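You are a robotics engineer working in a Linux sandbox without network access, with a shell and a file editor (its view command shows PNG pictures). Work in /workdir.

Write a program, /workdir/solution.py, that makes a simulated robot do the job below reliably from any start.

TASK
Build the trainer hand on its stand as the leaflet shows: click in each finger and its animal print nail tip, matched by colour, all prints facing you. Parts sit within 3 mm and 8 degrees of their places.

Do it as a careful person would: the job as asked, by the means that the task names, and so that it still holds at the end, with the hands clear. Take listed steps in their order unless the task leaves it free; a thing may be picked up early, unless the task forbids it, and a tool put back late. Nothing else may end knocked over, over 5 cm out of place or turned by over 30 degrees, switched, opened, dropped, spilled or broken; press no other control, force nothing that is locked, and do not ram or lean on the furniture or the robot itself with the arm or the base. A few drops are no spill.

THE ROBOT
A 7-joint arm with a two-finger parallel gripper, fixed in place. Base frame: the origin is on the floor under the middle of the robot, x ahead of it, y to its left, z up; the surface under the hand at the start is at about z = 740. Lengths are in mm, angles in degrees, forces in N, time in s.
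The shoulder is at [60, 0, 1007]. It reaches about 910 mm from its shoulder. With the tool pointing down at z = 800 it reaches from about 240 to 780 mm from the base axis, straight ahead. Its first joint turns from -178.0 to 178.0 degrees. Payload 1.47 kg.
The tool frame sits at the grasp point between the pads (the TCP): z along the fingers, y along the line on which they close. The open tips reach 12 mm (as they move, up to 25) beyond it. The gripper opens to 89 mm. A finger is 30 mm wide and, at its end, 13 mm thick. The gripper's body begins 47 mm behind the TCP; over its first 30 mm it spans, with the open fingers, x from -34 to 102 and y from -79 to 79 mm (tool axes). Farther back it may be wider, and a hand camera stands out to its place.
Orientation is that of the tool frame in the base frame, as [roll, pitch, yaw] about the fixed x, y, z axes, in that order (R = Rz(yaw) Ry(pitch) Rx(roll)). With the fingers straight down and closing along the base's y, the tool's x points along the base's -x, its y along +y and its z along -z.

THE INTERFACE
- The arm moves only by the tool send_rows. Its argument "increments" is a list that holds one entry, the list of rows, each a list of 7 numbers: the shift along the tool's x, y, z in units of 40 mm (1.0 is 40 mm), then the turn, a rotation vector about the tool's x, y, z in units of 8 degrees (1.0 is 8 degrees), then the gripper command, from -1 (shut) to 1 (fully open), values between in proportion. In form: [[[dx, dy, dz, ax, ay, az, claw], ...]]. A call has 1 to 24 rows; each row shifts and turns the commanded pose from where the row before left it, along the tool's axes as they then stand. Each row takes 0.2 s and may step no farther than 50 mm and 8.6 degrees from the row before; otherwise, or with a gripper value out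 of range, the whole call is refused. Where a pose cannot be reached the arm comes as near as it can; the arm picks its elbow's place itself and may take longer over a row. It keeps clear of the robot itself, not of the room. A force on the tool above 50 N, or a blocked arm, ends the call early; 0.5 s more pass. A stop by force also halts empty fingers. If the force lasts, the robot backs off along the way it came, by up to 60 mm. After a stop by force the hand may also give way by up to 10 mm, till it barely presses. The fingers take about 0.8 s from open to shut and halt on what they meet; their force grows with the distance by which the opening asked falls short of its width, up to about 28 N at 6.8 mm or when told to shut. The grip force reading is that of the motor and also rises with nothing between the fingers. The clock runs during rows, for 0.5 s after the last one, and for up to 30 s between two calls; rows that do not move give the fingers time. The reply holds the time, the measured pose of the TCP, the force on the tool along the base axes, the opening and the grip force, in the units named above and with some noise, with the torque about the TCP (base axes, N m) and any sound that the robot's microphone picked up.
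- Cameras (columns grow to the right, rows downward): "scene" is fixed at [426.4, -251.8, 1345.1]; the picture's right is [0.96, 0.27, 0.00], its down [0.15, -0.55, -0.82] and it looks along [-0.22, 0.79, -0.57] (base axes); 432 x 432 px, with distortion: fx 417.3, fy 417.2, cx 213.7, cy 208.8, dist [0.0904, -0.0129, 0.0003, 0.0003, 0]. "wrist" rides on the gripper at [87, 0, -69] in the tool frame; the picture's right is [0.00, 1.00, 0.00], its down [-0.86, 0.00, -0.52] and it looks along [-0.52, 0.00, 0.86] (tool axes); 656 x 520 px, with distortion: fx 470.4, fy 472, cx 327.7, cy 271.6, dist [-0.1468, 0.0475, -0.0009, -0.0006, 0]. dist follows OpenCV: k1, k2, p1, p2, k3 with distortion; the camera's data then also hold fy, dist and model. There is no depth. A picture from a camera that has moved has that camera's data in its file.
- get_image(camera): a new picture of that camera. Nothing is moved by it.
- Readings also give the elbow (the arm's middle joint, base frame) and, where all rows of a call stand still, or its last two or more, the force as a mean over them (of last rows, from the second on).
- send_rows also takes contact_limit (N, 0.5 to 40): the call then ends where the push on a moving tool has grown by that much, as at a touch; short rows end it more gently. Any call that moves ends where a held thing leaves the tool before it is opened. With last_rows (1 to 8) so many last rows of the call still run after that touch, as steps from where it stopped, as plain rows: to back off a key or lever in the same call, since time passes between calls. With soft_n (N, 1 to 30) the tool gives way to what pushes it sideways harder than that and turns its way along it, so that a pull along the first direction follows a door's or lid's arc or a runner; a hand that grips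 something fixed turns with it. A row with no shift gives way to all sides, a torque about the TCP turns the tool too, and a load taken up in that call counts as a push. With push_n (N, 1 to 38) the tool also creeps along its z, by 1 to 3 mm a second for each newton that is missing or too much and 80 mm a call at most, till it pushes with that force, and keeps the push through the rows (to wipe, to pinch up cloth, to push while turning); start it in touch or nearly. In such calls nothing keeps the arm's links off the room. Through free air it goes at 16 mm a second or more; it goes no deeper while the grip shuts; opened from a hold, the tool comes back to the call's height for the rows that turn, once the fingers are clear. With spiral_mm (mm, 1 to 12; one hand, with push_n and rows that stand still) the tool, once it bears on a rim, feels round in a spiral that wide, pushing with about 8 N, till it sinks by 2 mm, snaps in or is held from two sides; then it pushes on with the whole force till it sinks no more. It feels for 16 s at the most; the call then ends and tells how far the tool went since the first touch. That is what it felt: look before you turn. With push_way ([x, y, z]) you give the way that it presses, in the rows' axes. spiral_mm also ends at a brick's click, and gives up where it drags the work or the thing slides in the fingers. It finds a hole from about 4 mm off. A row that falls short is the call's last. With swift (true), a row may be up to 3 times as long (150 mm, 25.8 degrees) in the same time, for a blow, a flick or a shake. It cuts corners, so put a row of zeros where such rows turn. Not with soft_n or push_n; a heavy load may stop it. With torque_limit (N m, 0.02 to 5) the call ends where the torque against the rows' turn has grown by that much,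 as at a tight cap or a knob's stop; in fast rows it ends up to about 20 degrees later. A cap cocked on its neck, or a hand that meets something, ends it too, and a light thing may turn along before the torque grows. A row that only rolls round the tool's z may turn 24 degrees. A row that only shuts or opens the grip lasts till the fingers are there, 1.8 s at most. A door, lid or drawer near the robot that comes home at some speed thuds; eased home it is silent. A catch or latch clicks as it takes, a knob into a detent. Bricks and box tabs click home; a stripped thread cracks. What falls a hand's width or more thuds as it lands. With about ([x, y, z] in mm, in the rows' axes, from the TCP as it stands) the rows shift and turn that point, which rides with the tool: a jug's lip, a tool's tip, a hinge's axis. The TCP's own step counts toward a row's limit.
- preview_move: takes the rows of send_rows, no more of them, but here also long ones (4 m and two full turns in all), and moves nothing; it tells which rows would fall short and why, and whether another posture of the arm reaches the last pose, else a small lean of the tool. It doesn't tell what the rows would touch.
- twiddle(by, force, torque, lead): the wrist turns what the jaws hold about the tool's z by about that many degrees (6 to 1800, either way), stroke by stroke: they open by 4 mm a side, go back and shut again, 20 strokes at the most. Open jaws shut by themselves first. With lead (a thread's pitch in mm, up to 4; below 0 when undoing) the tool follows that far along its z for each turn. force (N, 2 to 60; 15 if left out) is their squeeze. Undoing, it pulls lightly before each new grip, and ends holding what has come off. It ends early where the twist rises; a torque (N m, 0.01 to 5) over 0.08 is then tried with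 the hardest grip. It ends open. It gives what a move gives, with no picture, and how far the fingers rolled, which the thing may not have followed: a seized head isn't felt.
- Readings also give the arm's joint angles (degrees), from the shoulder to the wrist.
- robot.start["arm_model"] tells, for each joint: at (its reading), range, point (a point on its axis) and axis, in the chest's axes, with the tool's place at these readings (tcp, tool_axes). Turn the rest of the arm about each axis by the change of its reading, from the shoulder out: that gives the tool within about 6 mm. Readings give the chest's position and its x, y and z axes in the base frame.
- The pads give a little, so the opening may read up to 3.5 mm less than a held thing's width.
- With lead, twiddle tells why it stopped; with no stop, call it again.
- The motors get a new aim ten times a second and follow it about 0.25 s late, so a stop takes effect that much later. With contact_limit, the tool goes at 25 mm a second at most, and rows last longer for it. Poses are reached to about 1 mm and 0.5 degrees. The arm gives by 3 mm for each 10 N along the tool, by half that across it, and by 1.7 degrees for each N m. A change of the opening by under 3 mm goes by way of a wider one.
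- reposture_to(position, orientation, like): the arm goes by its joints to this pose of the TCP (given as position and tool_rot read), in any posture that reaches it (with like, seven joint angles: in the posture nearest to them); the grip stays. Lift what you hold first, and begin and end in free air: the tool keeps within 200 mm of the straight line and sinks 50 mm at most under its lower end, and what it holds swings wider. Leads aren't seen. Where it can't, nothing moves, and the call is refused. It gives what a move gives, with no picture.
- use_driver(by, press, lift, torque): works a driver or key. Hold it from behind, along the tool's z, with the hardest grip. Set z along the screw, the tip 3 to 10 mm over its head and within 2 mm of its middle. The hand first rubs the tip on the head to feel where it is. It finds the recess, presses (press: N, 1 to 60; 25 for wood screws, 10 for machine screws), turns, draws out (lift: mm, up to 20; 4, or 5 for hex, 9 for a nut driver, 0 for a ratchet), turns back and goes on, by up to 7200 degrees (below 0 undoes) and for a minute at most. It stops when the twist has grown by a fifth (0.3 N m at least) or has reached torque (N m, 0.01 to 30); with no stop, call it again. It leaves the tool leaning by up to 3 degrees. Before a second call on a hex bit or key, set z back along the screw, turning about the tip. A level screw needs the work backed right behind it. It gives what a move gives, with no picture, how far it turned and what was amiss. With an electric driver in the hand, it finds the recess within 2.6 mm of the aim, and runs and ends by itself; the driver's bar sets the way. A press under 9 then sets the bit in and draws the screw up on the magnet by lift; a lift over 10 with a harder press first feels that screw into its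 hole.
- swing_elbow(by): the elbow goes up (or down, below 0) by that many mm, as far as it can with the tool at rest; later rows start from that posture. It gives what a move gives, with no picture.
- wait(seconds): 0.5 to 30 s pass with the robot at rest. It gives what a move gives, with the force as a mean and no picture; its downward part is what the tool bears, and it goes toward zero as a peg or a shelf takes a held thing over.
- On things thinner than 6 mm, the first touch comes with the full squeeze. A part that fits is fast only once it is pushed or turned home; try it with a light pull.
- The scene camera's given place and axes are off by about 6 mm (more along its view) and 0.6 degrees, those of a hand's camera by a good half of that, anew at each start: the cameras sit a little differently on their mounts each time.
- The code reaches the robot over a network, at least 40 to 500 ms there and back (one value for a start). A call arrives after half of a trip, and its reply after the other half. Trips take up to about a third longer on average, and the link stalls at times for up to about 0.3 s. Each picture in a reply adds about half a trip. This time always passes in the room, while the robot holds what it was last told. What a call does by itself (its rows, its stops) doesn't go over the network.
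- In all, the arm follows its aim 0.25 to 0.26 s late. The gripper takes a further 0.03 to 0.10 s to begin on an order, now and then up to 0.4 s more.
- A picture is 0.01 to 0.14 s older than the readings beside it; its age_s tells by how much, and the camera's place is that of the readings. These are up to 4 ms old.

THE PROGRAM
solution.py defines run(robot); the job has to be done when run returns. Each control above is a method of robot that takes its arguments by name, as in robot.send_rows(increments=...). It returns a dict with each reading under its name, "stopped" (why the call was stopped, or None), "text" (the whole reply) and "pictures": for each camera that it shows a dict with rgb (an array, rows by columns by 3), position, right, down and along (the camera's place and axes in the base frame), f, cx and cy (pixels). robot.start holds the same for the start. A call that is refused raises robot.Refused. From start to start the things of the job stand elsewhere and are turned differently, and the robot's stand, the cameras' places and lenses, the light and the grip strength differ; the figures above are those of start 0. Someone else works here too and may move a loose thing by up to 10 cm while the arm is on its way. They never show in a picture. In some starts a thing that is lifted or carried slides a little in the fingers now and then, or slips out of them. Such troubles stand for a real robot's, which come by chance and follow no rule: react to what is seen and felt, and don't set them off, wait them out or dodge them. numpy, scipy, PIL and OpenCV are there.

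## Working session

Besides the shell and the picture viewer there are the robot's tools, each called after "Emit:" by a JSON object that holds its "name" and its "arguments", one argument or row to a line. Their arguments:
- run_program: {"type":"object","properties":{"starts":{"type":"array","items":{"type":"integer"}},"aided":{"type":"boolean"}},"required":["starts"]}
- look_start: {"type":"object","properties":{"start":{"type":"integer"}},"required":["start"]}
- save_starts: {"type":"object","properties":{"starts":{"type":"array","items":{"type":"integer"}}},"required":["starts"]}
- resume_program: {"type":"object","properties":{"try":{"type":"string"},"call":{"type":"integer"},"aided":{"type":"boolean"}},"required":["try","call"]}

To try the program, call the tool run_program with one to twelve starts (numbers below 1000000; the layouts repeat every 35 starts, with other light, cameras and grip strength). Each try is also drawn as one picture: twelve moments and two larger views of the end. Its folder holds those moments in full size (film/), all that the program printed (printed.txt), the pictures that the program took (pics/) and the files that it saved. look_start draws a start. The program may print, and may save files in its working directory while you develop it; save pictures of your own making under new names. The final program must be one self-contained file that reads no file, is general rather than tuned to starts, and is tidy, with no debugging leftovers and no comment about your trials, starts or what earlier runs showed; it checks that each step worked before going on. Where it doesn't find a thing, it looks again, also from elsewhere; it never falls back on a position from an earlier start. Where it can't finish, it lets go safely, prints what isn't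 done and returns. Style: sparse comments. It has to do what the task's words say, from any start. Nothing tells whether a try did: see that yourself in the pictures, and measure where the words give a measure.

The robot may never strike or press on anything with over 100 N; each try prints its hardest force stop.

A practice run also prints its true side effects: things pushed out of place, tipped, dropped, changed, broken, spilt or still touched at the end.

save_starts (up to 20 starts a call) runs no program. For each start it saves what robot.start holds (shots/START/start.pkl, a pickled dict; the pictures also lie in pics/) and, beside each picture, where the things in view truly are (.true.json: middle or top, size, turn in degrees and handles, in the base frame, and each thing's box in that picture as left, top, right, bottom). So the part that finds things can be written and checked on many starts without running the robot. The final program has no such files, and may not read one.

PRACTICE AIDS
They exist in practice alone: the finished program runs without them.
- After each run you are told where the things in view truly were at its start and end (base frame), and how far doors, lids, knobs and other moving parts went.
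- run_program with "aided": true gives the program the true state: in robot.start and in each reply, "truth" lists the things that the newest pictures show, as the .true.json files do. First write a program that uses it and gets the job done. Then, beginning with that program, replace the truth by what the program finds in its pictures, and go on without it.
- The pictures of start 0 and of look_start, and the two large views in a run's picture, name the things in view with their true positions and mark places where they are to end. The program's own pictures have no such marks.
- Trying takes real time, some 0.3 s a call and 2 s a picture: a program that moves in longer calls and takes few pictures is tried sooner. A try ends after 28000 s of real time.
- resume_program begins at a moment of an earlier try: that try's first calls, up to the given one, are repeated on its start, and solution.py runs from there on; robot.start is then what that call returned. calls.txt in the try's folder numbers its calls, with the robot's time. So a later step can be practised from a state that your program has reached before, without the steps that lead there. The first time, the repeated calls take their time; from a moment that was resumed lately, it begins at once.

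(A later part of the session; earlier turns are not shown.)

```bash
cd /workdir/dev/src; cat e_bench.py f_plan.py
```

```text
# ---------------------------------------------------------------- what is on the table

ON_TABLE = np.array([3, 3, 0.4, 0.15, 0.15, 4])
IN_SEAT = np.array([1.5, 1.5, 0.8, 1.5, 1.5, 6])
LOOSE = np.array([3, 3, 1.5, 8, 8, 8])
IN_HAND = np.array([3, 1.5, 3, 4, 5, 4])
BY_THE_EDGES = np.array([0.8, 0.8, 0.8, 3, 5, 3])
SQUARE_IN_HAND = np.array([2, 1.2, 3, 2, 3, 0.5])
MOUNT_DOUBT = np.array([4, 4, 6, 0.5, 0.5, 0.5])
CELL = 5.0


def spun(T, yaw):
    return T @ upright([0, 0, 0], yaw)


def leanings(T):
    """Poses of a nail tip that stands at T or leans in that slot."""
    T, pivot = upright(T[:3, 3], bearing(T[:, 0])), pose(-UP * NAIL_TAB / 2)
    return [T @ pivot @ pose(R=turn(X, a) @ turn(Y, b)) @ inv(pivot) 
            for a, b in product((0, 14, -14, 30, -30), (0, 14, -14))]


def peg_yaw(view, stand):
    """The direction in which the bright top of the stand's peg is longest."""
    xy = np.mgrid[-15:15.1:0.5, -15:15.1:0.5].reshape(2, -1).T
    uv = view.project(np.c_[xy, np.full(len(xy), STAND_PEG - 2)] + stand[:3, 3])
    u, v = np.clip(uv + 0.5, 0, view.size - 1).astype(int).T
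    light = view.image[v, u].sum(1)
    dark, bright = np.percentile(light, [40, 90])
    weights = np.clip((light - dark) / (bright - dark + 1) * 4 - 1, 1e-6, 1)
    return bearing(np.linalg.eigh(np.cov(xy.T, aweights=weights))[1][:, 1])


class Bench:
    def __init__(self):
        self.stand = Thing("stand", stand_mesh())
        self.finger_holder = Thing("finger holder", holder_mesh(FINGER_HOLDER))
        self.tip_holder = Thing("tip holder", holder_mesh(TIP_HOLDER))
        self.palm = Thing("palm", palm_mesh(), rolls=(0, 180, 90, 270))
        face_down = [-7.5 * np.sign(bend[-1]) for bend in FINGER_BENDS]
        self.fingers = [Thing(name, finger_mesh(c), c, (face_down[c], 180, 60, 300, 120, 240), False)
                        for c, name in enumerate(FINGER_NAMES)]
        self.nails = [Thing(name + " nail tip", nail_mesh(c), c, (0, 180), False) for c, name in enumerate(PRINT_NAMES)]
        white_last = [YELLOW, ORANGE, GREEN, PINK, WHITE]
        self.things = [self.stand, self.finger_holder, self.tip_holder, self.palm]
        self.things += [self.fingers[c] for c in white_last] + [self.nails[c] for c in white_last]
        self.room, self.ghosts, self.handled = np.zeros((0, 3)), {}, {}

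    def known(self, *but):
        return [t for t in self.things if t.T is not None and t not in but]

    def cloud(self, *but):
        return np.vstack([self.room] + [t.cloud for t in self.known(*but) if not t.held])

    def hazards(self):
        """All that the arm keeps clear of: also the last places of things that have not been found again."""
        return np.vstack([self.cloud()] + [apply(T, t.points) for t, (_, T) in self.ghosts.items() if t.T is None])

    def join(self):
        """A palm that sits on the stand is one thing with it from then on."""
        if self.palm.base is self.stand:
            self.palm.put(self.palm.T)
            self.stand.put(self.palm.T @ pose(-UP * STAND_TOP), self.palm)
            self.stand.fast = True

    def home(self, part):
        """What the part belongs on, and its pose there in that thing's frame."""
        if part is self.palm:
            return self.stand, pose([0, 0, STAND_TOP])
        if part in self.fingers:
            return self.palm, pose(SOCKETS[part.colour])
        return self.fingers[part.colour], pose(slot_of(part.colour))

    def holes(self, part, yaws=(0,)):
        """The free holes of the part's holder, as (holder, pose)."""
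        holder, pitch = (self.finger_holder, FINGER_PITCH) if part in self.fingers else (self.tip_holder, TIP_PITCH)
        if part.colour is None or holder.T is None:
            return []
        holes = [holder.T @ pose([k * pitch, 0, HOLDER_TOP]) for k in range(-2, 3)]
        others = [t for t in self.known(part) if t.base is holder]
        return [(holder, spun(T, yaw)) for T in holes for yaw in yaws if all(distance(T, t.T) > 10 for t in others)]

    def seats(self, part):
        """The (base, pose) places to try first: where the thing last was on the table, the stand, or its holder."""
        last = [self.ghosts[part]] if part in self.ghosts and self.ghosts[part][0] is None else []
        if part is self.palm and self.stand.T is not None:
            return last + [(self.stand, self.stand.T @ upright(UP * STAND_TOP, yaw)) for yaw in range(0, 360, 6)]
        if part in self.handled and part in self.nails:
            return last + [(holder, T) for holder, hole in self.holes(part, (0, 180)) for T in leanings(hole)]
        return last + self.holes(part, (0, 180)[:1 + (part in self.handled)])

    def favour(self, part, base, T):
        """A part that is found in its holder more likely stands upright, and faces as it did when it was last there."""
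        if base is None or part not in self.handled:
            return 0
        return 0.05 * (T[2, 2] > 0.999) + 0.05 * T[:, 0] @ self.handled[part][:, 0]

    def doubt(self, thing):
        if thing.held:
            return SQUARE_IN_HAND if thing.held.square else BY_THE_EDGES if thing in self.nails else IN_HAND
        return IN_SEAT if thing.base and thing.standing else ON_TABLE if thing.T[2, 2] > 0.999 else LOOSE

    def sights(self, thing, views):
        others = [t for t in self.known(thing) if t.main != DARK or thing.main == DARK]
        sights = [(view, view.unexplained(others)) for view in views]
        if thing.main == DARK:
            for _, labels in sights:
                labels[(labels <= SKIN) & (labels != WHITE)] = UNKNOWN
        return sights

    def fit(self, thing, views, base, T, reaches=(10, 6, 3, 2, 2)):
        """Fits the thing from that pose on; gives the share of its edges that were found, and the pose."""
        thing.base, thing.T = base, T
        return refine([(thing, views, self.doubt(thing))], self.known(), reaches)[0], thing.T

    def resting_places(self, thing, spots):
        """Each way in which the thing may rest, with the spots where it may: on the table, on a low thing, or leaning."""
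        if thing is self.palm and self.stand.fast:
            yield pose(UP * STAND_TOP), spots
            return
        yield from ((rest, spots) for rest in thing.rests)
        lows = [t for t in self.known() if t.main == DARK and thing.main != DARK and len(spots)]
        if lows:
            away = cKDTree(np.vstack([t.cloud[:, :2] for t in lows])).query(spots)[0]
            rests = [rest for rest in thing.rests if rest[2, 2] < 0.9][:2]
            yield from ((shifted(rest, UP * (STAND_TOP + HOLDER_TOP) / 2), spots[away < 5]) for rest in rests)
            for rest, pitch in product(rests, (1, -1, 2, -2)):
                T = pose(R=turn(X, pitch * 600 / (thing.mesh.radius + 5))) @ rest
                yield shifted(T, -UP * apply(T, thing.mesh.V)[:, 2].min()), spots[away < thing.mesh.radius]

    def locate(self, thing, views, spots):
        """Looks for the thing in its seats and over the spots; True if it is found."""
        thing.put(None)
        sights, fits, top = self.sights(thing, views), [(0, 0, None, None)], 0
        for rest, spots in [(None, spots), *self.resting_places(thing, spots)]:
            lenient = 0.55 if rest is None and thing in self.nails else 1
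            options = self.seats(thing) if rest is None else [(None, T) for T in search(thing, rest, spots, sights)]
            scores = likeness(thing, np.array([T for _, T in options]), sights) if options else np.zeros(0)
            top = scores.max(initial=max(top, 0.13 * lenient))
            for k in [k for k in np.argsort(-scores)[:2 if lenient == 1 else 8] if scores[k] > 0.6 * top]:
                share, T = self.fit(thing, views, *options[k])
                score = likeness(thing, T[None], sights)[0]
                merit = share + 0.15 * score + self.favour(thing, *options[k])
                fits += [(merit, share, options[k][0], T)] * int(share > 0.45 * lenient and score > 0.15 * lenient)
            if max(fit[1] for fit in fits) > 0.68:
                break
        _, share, base, T = max(fits, key=lambda fit: fit[0])
        backwards = share and thing.main == DARK and T[:2, 1] @ T[:2, 3] < 0
        thing.put(spun(T, 180) if backwards else T, base)
        thing.views = list(views)
        return T is not None

    @staticmethod
    def slides(thing, view):
        """Poses that the held thing may have slid to in the jaws."""
        T, P = thing.T, thing.cloud
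        pivot = pose(P[np.argsort(norm(P - UP * (tip_reach(view.opening) - 8), axis=1))[:len(P) // 5]].mean(0))
        down, swing = -view.tool[2, :3] * [1, 0, 1], unit(np.cross(Y, T[:3, 2]))
        slides = [pose(down * by, turn(Y, tilt)) for by, tilt in product((0, 4, 8), (0, 10, -10, 22, -22))][1:]
        slides += [pose(R=turn(swing, by)) for by in (7, -7, 15, -15) if not thing.held.square]
        slides += [pose(down * 7, turn(X, by)) for by in (10, -10, 20, -20) if thing.main < SKIN and thing.held.square]
        return [pivot @ slide @ inv(pivot) @ T for slide in slides]

    def look_alikes(self, thing):
        """Poses that look much like the thing's from afar."""
        T = thing.T
        if thing.base is self.finger_holder:
            return [spun(T, 180)]
        if thing.colour is not None and thing.base is None and not thing.held:
            rolls = bearing(T[2, 1::-1]) + np.arange(0, 360, 30) if thing in self.fingers else (0, 180)
            core, rests = thing.points.mean(0), thing.rests[:1] + [thing.lying(roll) for roll in rolls]
            rests = [spun(np.eye(4), bearing(T[:, 2]) - bearing(rest[:, 2])) @ rest for rest in rests]
            return [shifted(rest, apply(T, core) - apply(rest, core)) for rest in rests]
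        return []

    def inspect(self, thing, views, look_alikes=False):
        """Refits the thing to the views; gives the share of its edges that they show."""
        if thing.standing and not thing.held:
            thing.T = upright(thing.T[:3, 3], bearing(thing.T[:, 0]))
        start, options = thing.T, self.look_alikes(thing) if look_alikes else []
        slides = self.slides(thing, views[0]) if thing.held else leanings(start) * (thing.base is self.tip_holder)
        fits = [self.fit(thing, views, thing.base, T) for T in [start] + options]
        if max(fit[0] for fit in fits) < 0.7 and len(views) == 1:
            fits += [self.fit(thing, views, thing.base, start, (40, 6, 3, 2))]
        fits += [self.fit(thing, views, thing.base, T) for T in slides * int(max(fit[0] for fit in fits) < 0.6)]
        near = [k == 0 or (k <= len(options) and angle(start, T) < 15) for k, (_, T) in enumerate(fits)]
        merits = [share + 0.04 if same else share * (share > 0.5 or not thing.held) for (share, _), same in zip(fits, near)]
        best = fits[int(np.argmax(merits))][1]
        share, thing.T = self.fit(thing, views, thing.base, best, (3, 2, 2))
        return share

    def shows(self, thing, view):
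        """Whether the view has the thing's colour where it should be."""
        P, N, material = thing.probes[0]
        T = view.parent(thing) @ thing.T
        facing = (unit(apply(T, P)) * (N @ T[:3, :3].T)).sum(1) < -0.3
        found = view.read(view.labels, apply(T, P[facing]))
        return np.mean((found == material[facing]) | ((found == DARK) & (thing.main == WHITE))) > 0.45

    def gone(self, view):
        """The things in whose place the view shows mostly bare table."""
        labels = view.unexplained([])
        for thing in self.known(*self.nails):
            found = view.read(labels, apply(view.parent(thing), thing.cloud))
            if not thing.held and (found == TOP).sum() > 0.6 * max((found != UNKNOWN).sum(), 0.5 * len(found)):
                yield thing

    def lose(self, thing):
        """Forgets where the thing is, with all that is fast to it or sits on it."""
        self.ghosts.update({t: (t.base, t.T) for t in self.known() if not t.held})
        thing = thing.root
        for rider in self.things:
            if rider.base and rider.base.root is thing and not rider.fast:
                self.lose(rider)
        if not thing.held:
            thing.put(None)

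    def calibrate(self, views):
        """Fits the camera's mount to the jaws in these views and to all that has been seen."""
        jaws = Thing("jaws", views[0].hand)
        jaws.put(np.eye(4), held=True)
        targets = [(t, t.views, self.doubt(t)) for t in self.known() if t.views and t not in self.nails]
        if targets:
            return refine(targets + [(jaws, views[:2], np.full(6, 0.2))], self.known(), (5, 3, 2, 2), MOUNT_DOUBT)
        view, shifts = views[0], np.mgrid[-10:11, -10:11, -14:15].reshape(3, -1).T
        grey = cv2.GaussianBlur(np.mean([v.image[..., 1] for v in views], 0), (0, 0), 2)
        P, _, normal, _ = outline(view, jaws, [], 6)
        u, v = np.moveaxis(np.clip(view.pixels(P - shifts[:, None]), 0, view.size - 1).astype(int), -1, 0)
        down, right = np.gradient(grey)
        contrast = np.sqrt(abs(right[v, u] * normal[:, 0] + down[v, u] * normal[:, 1])).sum(1)
        view.mount[:] = view.mount @ pose(shifts[contrast.argmax()])
        return refine([(jaws, views, np.full(6, 0.01))], [], (5, 3, 2), MOUNT_DOUBT * [1, 1, 1, 0.01, 0.01, 0.01])


def ground(sights, xy):
    """Which of the places show bare table in some view, and which show something else in any."""
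    points = np.c_[xy.reshape(-1, 2), np.full(xy.size // 2, TABLE)]
    found = np.array([view.read(labels, apply(inv(view.T), points)) for view, labels in sights])
    return (found == TOP).any(0).reshape(xy.shape[:-1]), (found != UNKNOWN).any(0).reshape(xy.shape[:-1])


class Table:
    """The table's top as a grid: rows go from the front edge to the back, columns to the left."""

    def __init__(self, views):
        sights = [(view, view.unexplained([])) for view in views]
        xy = np.moveaxis(np.mgrid[-400:1100:CELL, -300:1200:CELL], 0, -1)
        hull = cv2.convexHull(xy[self.largest(ground(sights, xy)[0])].astype(np.float32))[:, 0]
        sides = np.roll(hull, -1, 0) - hull
        front = sides[np.argmin(hull[:, 0] * sides[:, 1] - hull[:, 1] * sides[:, 0])]
        self.yaw = wrap(bearing(front))
        self.back, self.left = heading(self.yaw + 90)[:2], heading(self.yaw + 180)[:2]
        depth, side = np.mgrid[(hull @ self.back).min():1050:CELL, -700:(hull @ self.left).max():CELL]
        self.xy = depth[..., None] * self.back + side[..., None] * self.left
        self.bare = self.largest(ground(sights, self.xy)[0])
        self.spots = self.xy[cv2.distanceTransform((~self.bare).astype(np.uint8), cv2.DIST_L2, 5) * CELL < 70]

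    def inland(self, xy):
        """How far the places are from the table's front and left edges."""
        return np.minimum((xy - self.xy[0, 0]) @ self.back, (self.xy[0, -1] - xy) @ self.left)

    @staticmethod
    def largest(mask):
        mask = cv2.morphologyEx(mask.astype(np.uint8), cv2.MORPH_OPEN, np.ones((3, 3)))
< truncated lines 266-286 >
...full(len(wall), TABLE + z)] for z in range(10, 700, 25)])


# ---------------------------------------------------------------- grasps

HOVER, PLAY, REGRASP = 45.0, 3.5, 5.0


def alike(A, B):
    return distance(A, B) < 8 and angle(A, B) < 13


class Grasp:
    """The tool's pose T in the part's frame, and the part's width there.

    A square grasp lines the part up with the pads; for a touch grasp the jaws come down on what it lies on.
    """

    def __init__(self, T, width, cost):
        self.T, self.width, self.cost = T, width, cost
        self.square = self.touch = False


def grasp_at(part, point, closing, up, tilt, x, depth, cost, align=0):
    """The tool leans by tilt about the closing line; the point lies at x across the jaws, depth behind their tips.

    With align, the closing line turns about up to where the part is narrowest between the pads.
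    """
    closing = unit(closing)
    across = unit(np.cross(up, closing))
    R = np.stack([across, closing, np.cross(across, closing)], 1) @ turn(Y, tilt)
    P = part.skin - point
    P = P[(abs(P @ R[:, 0] + x) < 15) & (abs(P @ R[:, 2] - depth + 20) < 20)]
    swings = np.radians(np.arange(-12, 13, 2) if align else [0])[:, None]
    lines = closing * np.cos(swings) + across * np.sin(swings)
    y = lines @ P.T
    k = np.argmin(np.ptp(y, axis=1) + 1.5 * abs(swings[:, 0]))
    if swings[k]:
        return grasp_at(part, point, lines[k], up, tilt, x, depth, cost, align - 1)
    width = np.ptp(y[k])
    return Grasp(pose(point + R @ [-x, y[k].min() + width / 2, depth - tip_reach(width)], R), width, cost)


def low_grasps(part, rest, point, closing, tilts, cost, offsets=(0,), align=3):
    """Grasps on a lying part, with the jaws' lowest corner just above what it lies on."""
    up, floor, found = rest[2, :3], max(apply(rest, part.mesh.V)[:, 2].min(), TABLE), []
    height = apply(rest, point)[2] - floor
    above = 1.8 * (height > 4)
    below = min(height - above, 12)
    for side, tilt, offset in product((1, -1), tilts, offsets):
        sin, cos = abs(np.sin(np.radians(tilt))), np.cos(np.radians(tilt))
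        x = -np.sign(tilt) * max(15 - below / (2 * sin + 1e-6), 0)
        depth = (below - (15 - abs(x)) * sin) / cos
        grasp = grasp_at(part, point, side * closing, up, tilt, x + offset, depth, cost + abs(offset) / 10, align)
        rise = max(floor + above - TABLE - hand_heights(rest @ grasp.T, grasp.width)[:2].min(), 0)
        grasp.T, grasp.cost, grasp.touch = shifted(grasp.T, up * rise), grasp.cost + 0.5 * rise, not above
        found += [grasp] * int(rise < 0.6 * below and grasp.width < OPEN - 2)
    return found


def top_grasps(bench, part):
    """Grasps that suit the part when it stands."""
    if part is bench.palm:
        point, options = UP * 104, [(tilt, 0, 11) for tilt in (0, 15, -15, 30, -30)]
    elif part in bench.nails:
        point, options = UP * (NAIL_LENGTH - 4), list(product((0, 12, -12), (0, 5, -5), [5]))
    else:
        point = slot_of(part.colour) * [1, 0, 1] + 6 * UP
        options = list(product([0], (0, 5, -5, 9, -9), (3.5, 1))) + list(product((15, -15), (0, 5, -5), [1]))
    found = [grasp_at(part, point, closing, UP, tilt, x, depth, abs(tilt) / 15 + abs(x) / 20 + (depth < 2) / 2)
             for closing in (Y, -Y) for tilt, x, depth in options]
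    for grasp in found:
        grasp.square = True
    if part in bench.fingers:
        found += [grasp_at(part, point - 6 * UP, closing, UP, tilt, x, 11, 2 + abs(tilt) / 30 + abs(x) / 15)
                  for closing, tilt, x in product((X, -X, Y, -Y), (0, 15, -15, 30, -30), (0, 6, -6))]
    return found


def lying_grasps(bench, part, rest):
    """Grasps that suit the pose which the part lies in."""
    up = rest[2, :3]
    level = unit(np.cross(up, UP))
    if part is bench.palm:
        return [grasp for z, cost in ((11, 0), (112, 1))
                for grasp in low_grasps(part, rest, UP * z, level, (0, 15, -15, -22, -26, -30, -34, 35, 50, 60), cost, align=0)]
    if part in bench.nails:
        return [grasp for z, tilts, cost in ((19.5, (44, 48, 51, 54, 57), 0), (11, (0, 15, -15, 30), 0.3))
                for grasp in low_grasps(part, rest, UP * z, level, tilts, cost, align=0)]
    tip = slot_of(part.colour) * [1, 0, 1]
    found = low_grasps(part, rest, tip + 2 * UP, level, (32, 38, 44, 50, 54, 58, 61, 64), 0)
    for point in (tip, np.array([FINGER_BENDS[part.colour][2], 0, tip[2] / 3]), UP * BAND / 2):
        found += low_grasps(part, rest, point, level, (0, 12, -12, 24, -24) + (36, 48) * (point is not tip), 0.3)
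    for z in (BAND / 2, -7):
        found += low_grasps(part, rest, UP * z, level, (0, 10, -10), 1, (10, -10))
    dome = tip + UP * (LEDGE - DOME)
    span = dome + UP * FINGER_PEG
    middle = dome + unit(span) * DOME / 2 - span / 2
    span -= up * (span @ up)
    found += low_grasps(part, rest, middle, span, (22, -22, 30, -30, 38, -38, 46, -46), 3, align=0)
    for swing in (0, 7, -7, 13, -13):
        room = 10.5 - norm(span) / 2 * np.sin(np.radians(abs(swing)))
        found += low_grasps(part, rest, middle, turn(up, swing) @ span, (0, 7, -7, 14, -14), 3 + abs(swing) / 5,
                            (0, room / 2, -room / 2, room, -room), 0)
    return found


class Planner:
    """Finds the grasp and the place for a part's next move: home, or to where it can be gripped anew."""

    def __init__(self, bench, table, arm, part, failed, caution):
        self.bench, self.table, self.kin, self.part, self.failed = bench, table, arm.kin, part, failed
        self.caution = caution
        self.below = shifted(arm.aim, -UP * HOVER)
        self.cloud = bench.cloud(part)

    def tool_at(self, T, grasp):
        """The tool's pose for one or many poses of the part, which is let go a little high if the jaws reach below it."""
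        tool, on_foot = T @ grasp.T, (T[..., 2, 2] > 0.9) & (self.part is self.bench.palm)
        short = on_foot * (T[..., 2, 3] - TABLE) + 2.5 - hand_heights(tool, grasp.width)[..., :2].min(-1)
        tool[..., 2, 3] += np.clip(short, 0, 12) * (on_foot | (grasp is self.part.held))
        return tool

    def in_reach(self, T, grasp, least=0.9):
        """For one or many poses of the part: the tool points down, clears the table and is not too far away."""
        tool = self.tool_at(T, grasp)
        wrist, heights = self.kin.wrist(tool), hand_heights(tool, grasp.width)
        near = np.maximum(norm(wrist, axis=-1), norm(wrist + UP * HOVER, axis=-1)) < REACH - 5 * self.caution
        tips = heights[..., :2].min(-1) > least - 2 * (grasp.touch & (T[..., 2, 2] < 0.9))
        return near & tips & (heights[..., 2:].min(-1) > least + 1.6) & (tool[..., 2, 2] < -0.2)

    def effort(self, T, grasp, least=0.9):
        """How awkward it is to hold the part at T by this grasp; infinite if that can't be done."""
        if not self.in_reach(T, grasp, least):
            return np.inf
        tool, opening = self.tool_at(T, grasp), min(grasp.width + 2 * PLAY, OPEN)
        above, heights, touch = shifted(tool, UP * HOVER), hand_heights(tool, grasp.width), grasp.touch and T[2, 2] < 0.9
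        near, gap = self.cloud[norm(self.cloud - tool[:3, 3], axis=1) < 260], 8
        near = near[near[:, 2] > TABLE + heights[:2].min() + 1.5] if touch else near
        for height in (0, 20, HOVER):
            gap = hand_gap(shifted(tool, UP * height), opening, near, gap)
            if gap < least + self.caution:
                return np.inf
        if min(hand_gap(shifted(tool, UP * height), grasp.width, near, 5) for height in (70, 100, 130)) < min(gap, 4):
            return np.inf
        own, only_placed = apply(T, self.part.points), grasp is self.part.held or distance(tool, T @ grasp.T) > 0
        if not only_placed and min(hand_gap(shifted(tool, UP * z), opening, own) for z in (0, 10, 25, HOVER)) < 0.4:
            return np.inf
        failures = sum(distance(tool, T) < 20 and angle(tool, T) < 16 for T in self.failed)
        if failures > 2 and not self.part.held:
            return np.inf
        sight = unit(apply(above, CAMERA[:3, 3]) - T[:3, 3])
        along = (near - T[:3, 3]) @ sight
        hidden = ((along > 15) & (norm(near - T[:3, 3] - along[:, None] * sight, axis=1) < 3)).any()
        for q in self.kin.postures(tool):
            room, lifted = self.kin.links_gap(q, self.cloud), self.kin.track(above, q, 12, 1)
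            if room > 9 + 12 * self.caution and lifted is not None:
                tight = 0.05 * (8 - gap) ** 2 + np.maximum([2 - gap, 5.5 - heights[2:].min(), 24 - room], 0) @ [4, 2, 0.4]
                return tight + max(self.kin.strain(q), self.kin.strain(lifted)) + 2 * hidden + 2 * failures ** 2
        return np.inf

    def bonus(self, T, grasp):
        """The grasp that the hand is already over is preferred."""
        return 1.5 * alike(T @ grasp.T, self.below)

    def easiest(self, T, grasps):
        """The best of the grasps for the part at T, or None."""
        costs = [grasp.cost + self.effort(T, grasp) - self.bonus(T, grasp) for grasp in grasps]
        return grasps[int(np.argmin(costs))] if min(costs) < np.inf else None

    def clearings(self, rest, may_fall=False):
        """Places on the bare table, well away from all else, for the part to rest as it did, or for the palm to stand."""
        table, part = self.table, self.part
        xy, radius = table.xy[table.bare], part.mesh.radius * (1 + may_fall / 2)
        room, inland = cKDTree(self.cloud[:, :2]).query(xy)[0] - radius, table.inland(xy) - radius
        merit = np.minimum(room, 60) + 0.3 * np.minimum(inland, 80) - 1e3 * ((room < 15) | (inland < 20))
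        merit -= 0.2 * abs(norm(xy - self.kin.shoulder[:2], axis=1) - 490)
        merit -= sum(0.07 * norm(xy - T[:2, 3], axis=1) for T in (rest, self.bench.home(part)[0].T) if T is not None)
        rests = [rest] * int(rest[2, 2] < 0.9 or may_fall) + part.rests[:part is self.bench.palm]
        rests = [shifted(T, -np.r_[apply(T, part.mesh.middle)[:2], apply(T, part.mesh.V)[:, 2].min()]) for T in rests]
        poses = []
        for _ in range(4):
            if merit.max(initial=-1e3) > -500:
                spot = xy[merit.argmax()]
                merit[norm(xy - spot, axis=1) < 90] = -1e3
                poses += [upright([*spot, TABLE], yaw) @ T for T in rests for yaw in range(0, 360, 30)]
        return [(None, T) for T in poses]

    def drag(self):
        """A tool pose with the shut jaws on the lying part, and a shift that draws it into the open; or None."""
        part, P, kin = self.part, self.part.cloud, self.kin
        centre, cloud = P.mean(0), self.cloud[norm(self.cloud - P.mean(0), axis=1) < 380]
        top = np.r_[centre[:2], P[norm(P[:, :2] - centre[:2], axis=1) < 6, 2].max()]
        footprints, walls = cKDTree(self.cloud[:, :2]), cKDTree(self.cloud[self.cloud[:, 2] > P[:, 2].min() + 2])

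        def merit(by):
            gaps = [walls.query(P[::4] + by * t)[0].min() for t in np.linspace(0, 1, 12)]
            end = centre[:2] + by[:2]
            room = min(footprints.query(P[::4, :2] + by[:2])[0].min(), 45) - 0.1 * norm(by)
            room -= 0.3 * abs(norm(end - kin.shoulder[:2]) - 490) + max(40 - self.table.inland(end), 0)
            return room - 100 * (min(gaps) < min(gaps[0], 3) - 1)

        def clear(tool, heights):
            return hand_heights(tool, 0).min() > 1 and all(hand_gap(shifted(tool, UP * z), 0, cloud, 5) > 2 for z in heights)

        def reached(tool):
            return any(kin.links_gap(q, self.cloud) > 9 and kin.track(shifted(tool, UP * HOVER), q) is not None
                       for q in kin.postures(tool))

        gains = [(merit(by) - merit(0 * UP), by) for by in (heading(a) * d for a in range(0, 360, 15) for d in (25, 45, 70))]
        gains = sorted((gain for gain in gains if gain[0] > -8), key=lambda gain: -gain[0])
        touches = [(0, x, y) for y in (0, 5, -5) for x in (0, 11, -11)]
        touches += [(tilt, -15 * np.sign(tilt), y) for tilt in (20, -20, 35, -35, 50, -50) for y in (0, 5, -5)]
        options = []
        for (k, (tilt, x, y)), yaw in product(enumerate(touches), range(0, 360, 15)):
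            tool = pose(top, turn(UP, yaw) @ turn(X, 180) @ turn(Y, tilt)) @ pose([-x, -y, -tip_reach(0)])
            if len(options) < 12 and norm(kin.wrist(tool)) < REACH and clear(tool, (0, 20, HOVER, 100)) and reached(tool):
                tried = sum(distance(tool, T) < 20 and angle(tool, T) < 30 for T in self.failed)
                for gain, by in gains:
                    if all(clear(shifted(tool, by * t), (0, HOVER)) for t in (1, 0.25, 0.5, 0.75)) and reached(shifted(tool, by)):
                        options.append((gain - k / 2 - 15 * tried, tool, by))
                        break
        return max(options, key=lambda option: option[0])[1:] if options else None

    def plan(self, goals, rest):
        """The moves (grasp, base, pose) that bring the part to a goal; it lies at rest, or lay there and is held."""
        bench, part, held = self.bench, self.part, self.part.held
        grasps = [held] * bool(held) + top_grasps(bench, part) + (lying_grasps(bench, part, rest) if rest[2, 2] < 0.9 else [])
        places = [(part.base, rest)] + bench.holes(part, (0, 180)) + self.clearings(rest)
        first_goal, places = len(places), places + goals
        cost = np.array([grasp.cost for grasp in grasps])
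        way = np.array([distance(T, rest) + distance(T, goals[0][1]) for _, T in places]) / 400
        # efforts are guessed, and worked out only along the cheapest way
        poses, least = np.array([T for _, T in places]), [0.1 if grasp is held else 0.9 for grasp in grasps]
        efforts = np.where([self.in_reach(poses, *args) for args in zip(grasps, least)], 0.3, np.inf).T
        sure, bonus = np.zeros(efforts.shape, bool), np.zeros(efforts.shape)
        bonus[0] = [self.bonus(rest, grasp) for grasp in grasps]
        efforts -= bonus
        if held:
            efforts[0], sure[0] = np.r_[0, cost[1:] + np.inf], True
        while True:
            to_go = np.r_[np.full(first_goal, np.inf), np.zeros(len(goals))]
            for _ in range(5):
                onward = (efforts + (to_go + way)[:, None]).min(0) + cost
                to_go[:first_goal] = (efforts[:first_goal] + onward).min(1) + REGRASP
            if to_go[0] == np.inf:
                return []
            steps, place = [], 0
            while place < first_goal:
                g = (efforts[place] + onward).argmin()
                steps += [(place, g), ((efforts[:, g] + to_go + way).argmin(), g)]
                place = steps[-1][0]
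            doubtful = [step for step in steps if not sure[step]]
            if not doubtful:
                return [(grasps[g], *places[place]) for place, g in steps[1::2]]
            place, g = min(doubtful, key=lambda step: step[0] % first_goal)
            efforts[place, g] = self.effort(places[place][1], grasps[g], least[g]) - bonus[place, g]
            sure[place, g] = True
```

```bash
cd /workdir/dev/src; sed -n 1,320p g_job.py
```

```text
# ---------------------------------------------------------------- the job

SURVEY = [(610, 80, 100), (610, 55, 100), (610, 30, 100), (470, 40, 90), (470, 70, 90)]
PEG_PLAY = 6.0
TRIES = 20


class Job:
    def __init__(self, robot):
        self.arm, self.bench, self.table = Arm(robot), Bench(), None
        self.load = self.rest = None
        self.surveys, self.stale, self.clues = 0, True, []
        self.part, self.tool = self.bench.palm, None
        self.setbacks, self.failed, self.parked, self.errands = Counter(), [], 0, {}
        self.unsure, self.fumbles = set(), 0
        self.fingers = [self.bench.fingers[c] for c in (YELLOW, WHITE, PINK, GREEN, ORANGE)]
        self.nails = [self.bench.nails[c] for c in (YELLOW, PINK, WHITE, GREEN, ORANGE)]

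    # ------------------------------------------------------------ looking

    def go(self, goal):
        done = self.arm.travel(goal, self.bench.hazards(), self.load)
        self.check_load()
        if not done:
            raise Trouble("the arm did not get there")

    def look_at(self, point, azimuth=None, away=220, elevation=80):
        """A picture of the point, from the first of several places that the arm gets to."""
        azimuth = bearing(self.arm.kin.shoulder - point) if azimuth is None else azimuth
        for farther, steeper, aside in product((0, 70, 150), (0, 15, 30), (0, 35, -35)):
            goal = looking(point, azimuth + aside, elevation + steeper, away + farther)
            cloud, ends = self.bench.hazards(), self.arm.kin.postures(goal)
            if ends and self.arm.gap(goal, ends[0], cloud, self.load) > 25 and self.arm.route(goal, cloud, self.load):
                self.go(goal)
                return self.arm.picture()
        raise Trouble("there is no place to look from")

    def survey(self):
        """Looks over the whole table, each time from other places, and finds what is not known."""
        arm, bench = self.arm, self.bench
        aside, self.surveys = (0, 9, -9)[self.surveys % 3], self.surveys + 1
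        first = self.table is None
        if first or not self.load:
            arm.line(arm.kin.drawn_in(shifted(arm.aim, UP * max(TABLE + 360 - arm.aim[2, 3], 0) * first)))
            arm.width = OPEN
        views = []
        for r, azimuth, elevation in SURVEY:
            point = heading(azimuth + aside) * r + [arm.kin.shoulder[0], 0, TABLE]
            if arm.travel(looking(point, azimuth + aside + 180, elevation, 450), bench.hazards(), self.load):
                views.append(arm.picture())
            self.check_load()
        if len(views) < 3:
            raise Trouble("the table could not be looked over")
        if first:
            arm.tint[:] = table_tint(views)
            bench.calibrate(views)
        self.table = Table(views)
        large = [thing for thing in bench.things if thing not in bench.nails]
        clues, self.clues = self.clues, []
        self.unsure |= {part for part in bench.handled if part.T is None}
        for thing in large:
            if thing.T is not None and not (thing.held or thing.fast) and bench.inspect(thing, views) < 0.4:
                bench.lose(thing)
        for thing in large:
            if thing.T is None and not thing.fast:
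                bench.locate(thing, views + clues, self.table.spots)
                bench.join()
            if first and thing is bench.finger_holder:
                bench.calibrate(views)
        if not bench.known():
            raise Trouble("no part of the kit is in sight")
        bench.room = self.table.obstacles(views, [t for t in bench.known() if not t.held])
        if bench.stand.T is not None and not bench.stand.fast:
            self.look_at_stand()
        elif bench.stand.T is not None and any(part.T is None for part in self.fingers + self.nails):
            self.check_hand()
        if first:
            bench.calibrate(views)
        self.find_nails(views + clues)
        self.stale = False

    def look_at_stand(self):
        stand = self.bench.stand
        view = self.look_at(apply(stand.T, UP * STAND_PEG))
        self.confirm(stand, view)
        stand.T = upright(stand.T[:3, 3], peg_yaw(view, stand.T))
        stand.views += [view]

    def check_hand(self):
        """Looks at the hand from the front: fitted parts have to show in their places, and lost ones may."""
        bench, palm = self.bench, self.bench.palm
        view = self.look_at(apply(palm.T, [-10, 0, 130]), bearing(palm.T[:, 1]), 280, 45)
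        self.confirm(palm, view)
        for part in self.fingers + self.nails:
            base, seat = bench.home(part)
            if part.fast and not bench.shows(part, view):
                part.fast, self.part = False, part
                self.give_up_on(part, f"the {part.name} does not show in its place")
            if part.T is None and not part.fast and self.in_place(base):
                part.put(base.T @ seat, base)
                if not bench.shows(part, view) or bench.inspect(part, [view]) < 0.3:
                    part.put(None)

    def find_nails(self, views):
        bench, holder = self.bench, self.bench.tip_holder
        lost = [nail for nail in bench.things if nail in bench.nails and nail.T is None and not nail.fast]
        if lost and holder.T is not None:
            view = self.look_at(apply(holder.T, UP * 35), bearing(-holder.T[:, 1]), 260, 55)
            self.confirm(holder, view)
            lost = [nail for nail in lost if not bench.locate(nail, [view], self.table.spots[:0])]
        for nail in lost:
            bench.locate(nail, views, self.table.spots)

    def examine(self, part):
        """Finds a part anew in close pictures from two sides; if it isn't there, they help the next survey."""
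        self.part, point, bench = part, part.middle, self.bench
        self.unsure.discard(part)
        self.arm.width, azimuth = OPEN, bearing(self.arm.kin.shoulder - point) + 20 * self.surveys % 60 - 20
        views = [self.look_at(point, azimuth + aside, 170 + part.mesh.radius, 60) for aside in (45, -45)]
        for base in (bench.tip_holder, bench.finger_holder):
            before = base.T
            if before is not None and distance(before, pose(point)) < base.mesh.radius and bench.inspect(base, views) < 0.5:
                base.T = before
        bench.ghosts[part] = part.base, part.T
        if not bench.locate(part, views, self.table.spots[norm(self.table.spots - point[:2], axis=1) < 90]):
            self.clues = views
            self.give_up_on(part, f"a closer look does not show the {part.name}")
        bench.inspect(part, views, True)

    def confirm(self, thing, view, look_alikes=False):
        """Refits the thing to the view, which has to show it, unless it sits on the hand, where it may be hidden."""
        if thing.base and thing.base.root is self.bench.palm:
            self.confirm(thing.base, view)
            before = thing.T
            if self.bench.inspect(thing, [view]) < 0.4:
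                thing.T = before
        elif self.bench.inspect(thing, [view], look_alikes) < 0.27:
            self.clues = [view]
            self.give_up_on(thing, f"the {thing.name} is not where it was")

    def give_up_on(self, thing, why):
        """Forgets the thing's place, so that it is looked for anew."""
        self.bench.lose(thing)
        self.stale = True
        raise Trouble(why)

    def glance(self):
        """A picture from where the arm is, which also tells whether anything in it was moved."""
        view = self.arm.picture()
        for thing in self.bench.gone(view):
            self.give_up_on(thing, f"the {thing.name} was moved")
        return view

    # ------------------------------------------------------------ handling

    def check_load(self):
        if self.load and self.arm.opening < 0.4 * self.load.held.width:
            part, self.load, self.tool = self.load, None, None
            part.put(None)
            self.give_up_on(part, f"the {part.name} slipped out")

    def widest(self, part, tool, grasp):
        """The widest opening round the part that still has room."""
        cloud = self.bench.cloud(part)
        for play in (14, 10, 7, 5)[int(grasp.width < 50):]:
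            if min(hand_gap(shifted(tool, UP * z), grasp.width + 2 * play, cloud) for z in (0, 20, HOVER)) > 4:
                break
        else:
            play = PLAY
        return min(grasp.width + 2 * min(play, 14 - 8 * grasp.touch), OPEN)

    def approach(self, part, grasp, choose):
        """Goes over the part and looks closely, till the grasp then chosen is the one that the hand is over."""
        home = self.bench.home(part)[0]
        for _ in range(4):
            self.tool = tool = part.T @ grasp.T
            self.arm.width = self.widest(part, tool, grasp)
            self.go(shifted(tool, UP * HOVER))
            self.tool, view = None, self.glance()
            self.confirm(part, view, True)
            if part.base is home:
                part.T = upright(part.T[:3, 3], bearing(home.T[:, 0]))
            grasp, self.tool = choose(), tool
            if grasp is None:
                break
            if alike(tool, part.T @ grasp.T):
                return grasp
        raise Trouble(f"a closer look shows no way to grip the {part.name}")

    def head_for(self, tool):
        """Notes the pose that the tool is about to go down to, where the arm as it stands must have room."""
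        self.tool, q = tool, self.arm.kin.track(tool, self.arm.q, relax=0)
        if q is None or self.arm.kin.links_gap(q, self.bench.cloud()) < 7:
            raise Trouble("the arm has no room")

    def take(self, part, grasp, choose):
        arm, grasp = self.arm, self.approach(part, grasp, choose)
        tool = part.T @ grasp.T
        self.head_for(tool)
        arm.width = opening = self.widest(part, tool, grasp)
        arm.settle(shifted(tool, UP * 30))
        if not arm.line(shifted(tool, UP * (1 + 4 * grasp.touch)), 5, contact_limit=3):
            self.give_up_on(part, f"the jaws met something on their way to the {part.name}")
        if grasp.touch:
            arm.settle(shifted(tool, UP * 4))
            if not arm.line(shifted(tool, -UP * 4), 0.7, contact_limit=1.5):
                part.T = shifted(part.T, UP * (TABLE + hand_heights(arm.T, opening)[:2].min() - apply(part.T, part.mesh.V)[:, 2].min()))
        else:
            arm.settle(tool)
        arm.grip(0, 2)
        if not grasp.width - 4 - 0.04 * grasp.width < arm.opening < grasp.width + 3 or arm.opening < 1:
            arm.grip(opening)
            self.give_up_on(part, f"the jaws missed the {part.name}")
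        centred = pose(Y * -(inv(arm.T) @ tool)[1, 3]) @ inv(arm.T) @ part.T
        self.load, self.rest, grasp.T, self.fumbles = part, part.T, inv(centred), 0
        self.bench.handled[part] = part.T
        if part is self.bench.palm:
            self.bench.stand.put(self.bench.stand.T)
        part.put(centred, held=grasp)

    def let_go(self, base=None, seat=None):
        """Leaves the held part in the base's seat, or where it is, and draws the jaws off upwards."""
        arm, part = self.arm, self.load
        opening, by_wrist = self.widest(part, arm.T, part.held), part is self.bench.palm and not part.held.square
        part.put(base.T @ seat if base else arm.T @ part.T, base)
        self.load = self.tool = None
        self.bench.join()
        arm.grip(opening)
        arm.line(arm.aim @ pose(-UP * 50 * by_wrist), 10)
        arm.line(shifted(arm.aim, UP * HOVER), 10, 2)
        return arm.picture()

    def pick(self, part, grasp):
        """Lifts the part, or presses it home if it sits in its own seat already."""
        home, seat = self.bench.home(part)
        seated = part.base is home
        self.take(part, grasp, lambda: next((move[0] for move in self.moves(part)), None))
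        if seated:
            return self.set_down(home, seat, True)
        self.arm.line(shifted(self.arm.aim, UP * HOVER), 10)
        self.check_load()

    def depth(self, base):
        """How far the held part goes into the base."""
        return 0 if base is None else STAND_PEG - STAND_TOP if base is self.bench.stand else -self.load.mesh.V[:, 2].min()

    def over(self, base, seat, height):
        """The tool's pose with the held part that high over a seat of the base, or of the table."""
        return shifted(base.T @ seat if base else seat, UP * height) @ inv(self.load.T)

    def height(self, base, seat):
        return self.arm.T[2, 3] - self.over(base, seat, 0)[2, 3]

    def check_grip(self, view):
        """Refits the held part; one that seems to have slid is looked at again, with less behind it in the picture."""
        arm, bench, part = self.arm, self.bench, self.load
        before, points, eye = part.T, part.cloud, CAMERA[:3, 3]
        rays = cKDTree(unit(points - eye))

        def clutter(T):
            return (rays.query(unit(apply(inv(T), bench.cloud()) - eye), distance_upper_bound=0.05)[0] < 1).sum()

        share = bench.inspect(part, [view])
        if (share < 0.3 or norm(part.cloud - points, axis=1).max() > 2) and clutter(arm.aim):
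            part.T = before
            aside = [shifted(arm.aim, UP * 20 + 60 * heading(azimuth)) for azimuth in range(0, 360, 45)]
            self.go(next((T for T in sorted(aside, key=clutter) if arm.route(T, bench.hazards(), part)), arm.aim))
            share = bench.inspect(part, [arm.picture()])
        part.T = part.T if share > 0.3 else before
        part.held.T = inv(part.T)
        return share > 0.3

    def place(self, base, T):
        """Brings the held part over its place, looks at both and sets it down."""
        arm, bench, part = self.arm, self.bench, self.load
        seat, depth = inv(base.T) @ T if base else T, self.depth(base)
        self.tool = planned = self.over(base, seat, 0)
        self.go(self.over(base, seat, depth + 25))
        self.tool, view = None, self.glance()
        if base:
            self.confirm(base, view)
            if not alike(planned, self.over(base, seat, 0)):
                return
        edge_on, self.tool = part in bench.nails and part.held.square, planned
        if (self.fumbles or not edge_on) and not self.check_grip(view) and base and part not in bench.nails:
            raise Trouble(f"the {part.name} does not sit well in the jaws")
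        if not self.feasible(base, seat):
            raise Trouble(f"the {part.name} can't be set down as it sits in the jaws")
        if distance(arm.aim, self.over(base, seat, depth + 25)) > 6 or angle(arm.aim, self.over(base, seat, 0)) > 6:
            self.go(self.over(base, seat, depth + 25))
        self.head_for(self.over(base, seat, 0))
        if arm.line(self.over(base, seat, depth + 4), 5, contact_limit=3) and base:
            arm.settle(self.over(base, seat, depth + 3), 0.5)
        bench.handled[part] = arm.T @ part.T
        if base and not part.held.square:
            self.peck_in(base, seat) if part in bench.nails else self.feel_in(base, seat, 4)
            return self.leave(base, seat, False)
        if base is bench.stand:
            self.feel_in(base, seat, depth - 9)
        self.set_down(base, seat, base is bench.home(part)[0] and part is not bench.palm)

    def feasible(self, base, seat):
        return self.planner(self.load).effort(base.T @ seat if base else seat, self.load.held, 0.1) < np.inf

    def feel_in(self, base, seat, end):
        """Wiggles the held part into its seat, till it is no higher than end."""
        arm, part, depth = self.arm, self.load, self.depth(base)
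        end = max(self.planner(part).tool_at(base.T @ seat, part.held)[2, 3] - self.over(base, seat, 0)[2, 3], end)
        twists = [yaw * self.feasible(base, spun(seat, yaw)) for yaw in (0, 6, 12, 12, 6, 0, -6, -12, -12, -6)]
        guesses = [spun(seat, yaw) for yaw in (0, 17, -17) if not yaw or self.feasible(base, spun(seat, 1.5 * yaw))]
        for k, aside in enumerate(guesses + [shifted(seat, offset * depth / 6) for offset in (Y, -Y, X, -X)]):
            if k:
                arm.line(shifted(arm.aim, UP * (depth + 3 - self.height(base, seat))), 3)
                arm.settle(self.over(base, aside, depth + 3), 0.5)
            arm.line(self.over(base, aside, end), 3, contact_limit=3)
            for way in (1, -1, 1):
                height, path = self.height(base, seat), [arm.aim]
                if not max(depth - 7, end + 1) < height < depth + 2.5:
                    break
                for i, z in enumerate(np.arange(height, end, -0.35)):
```

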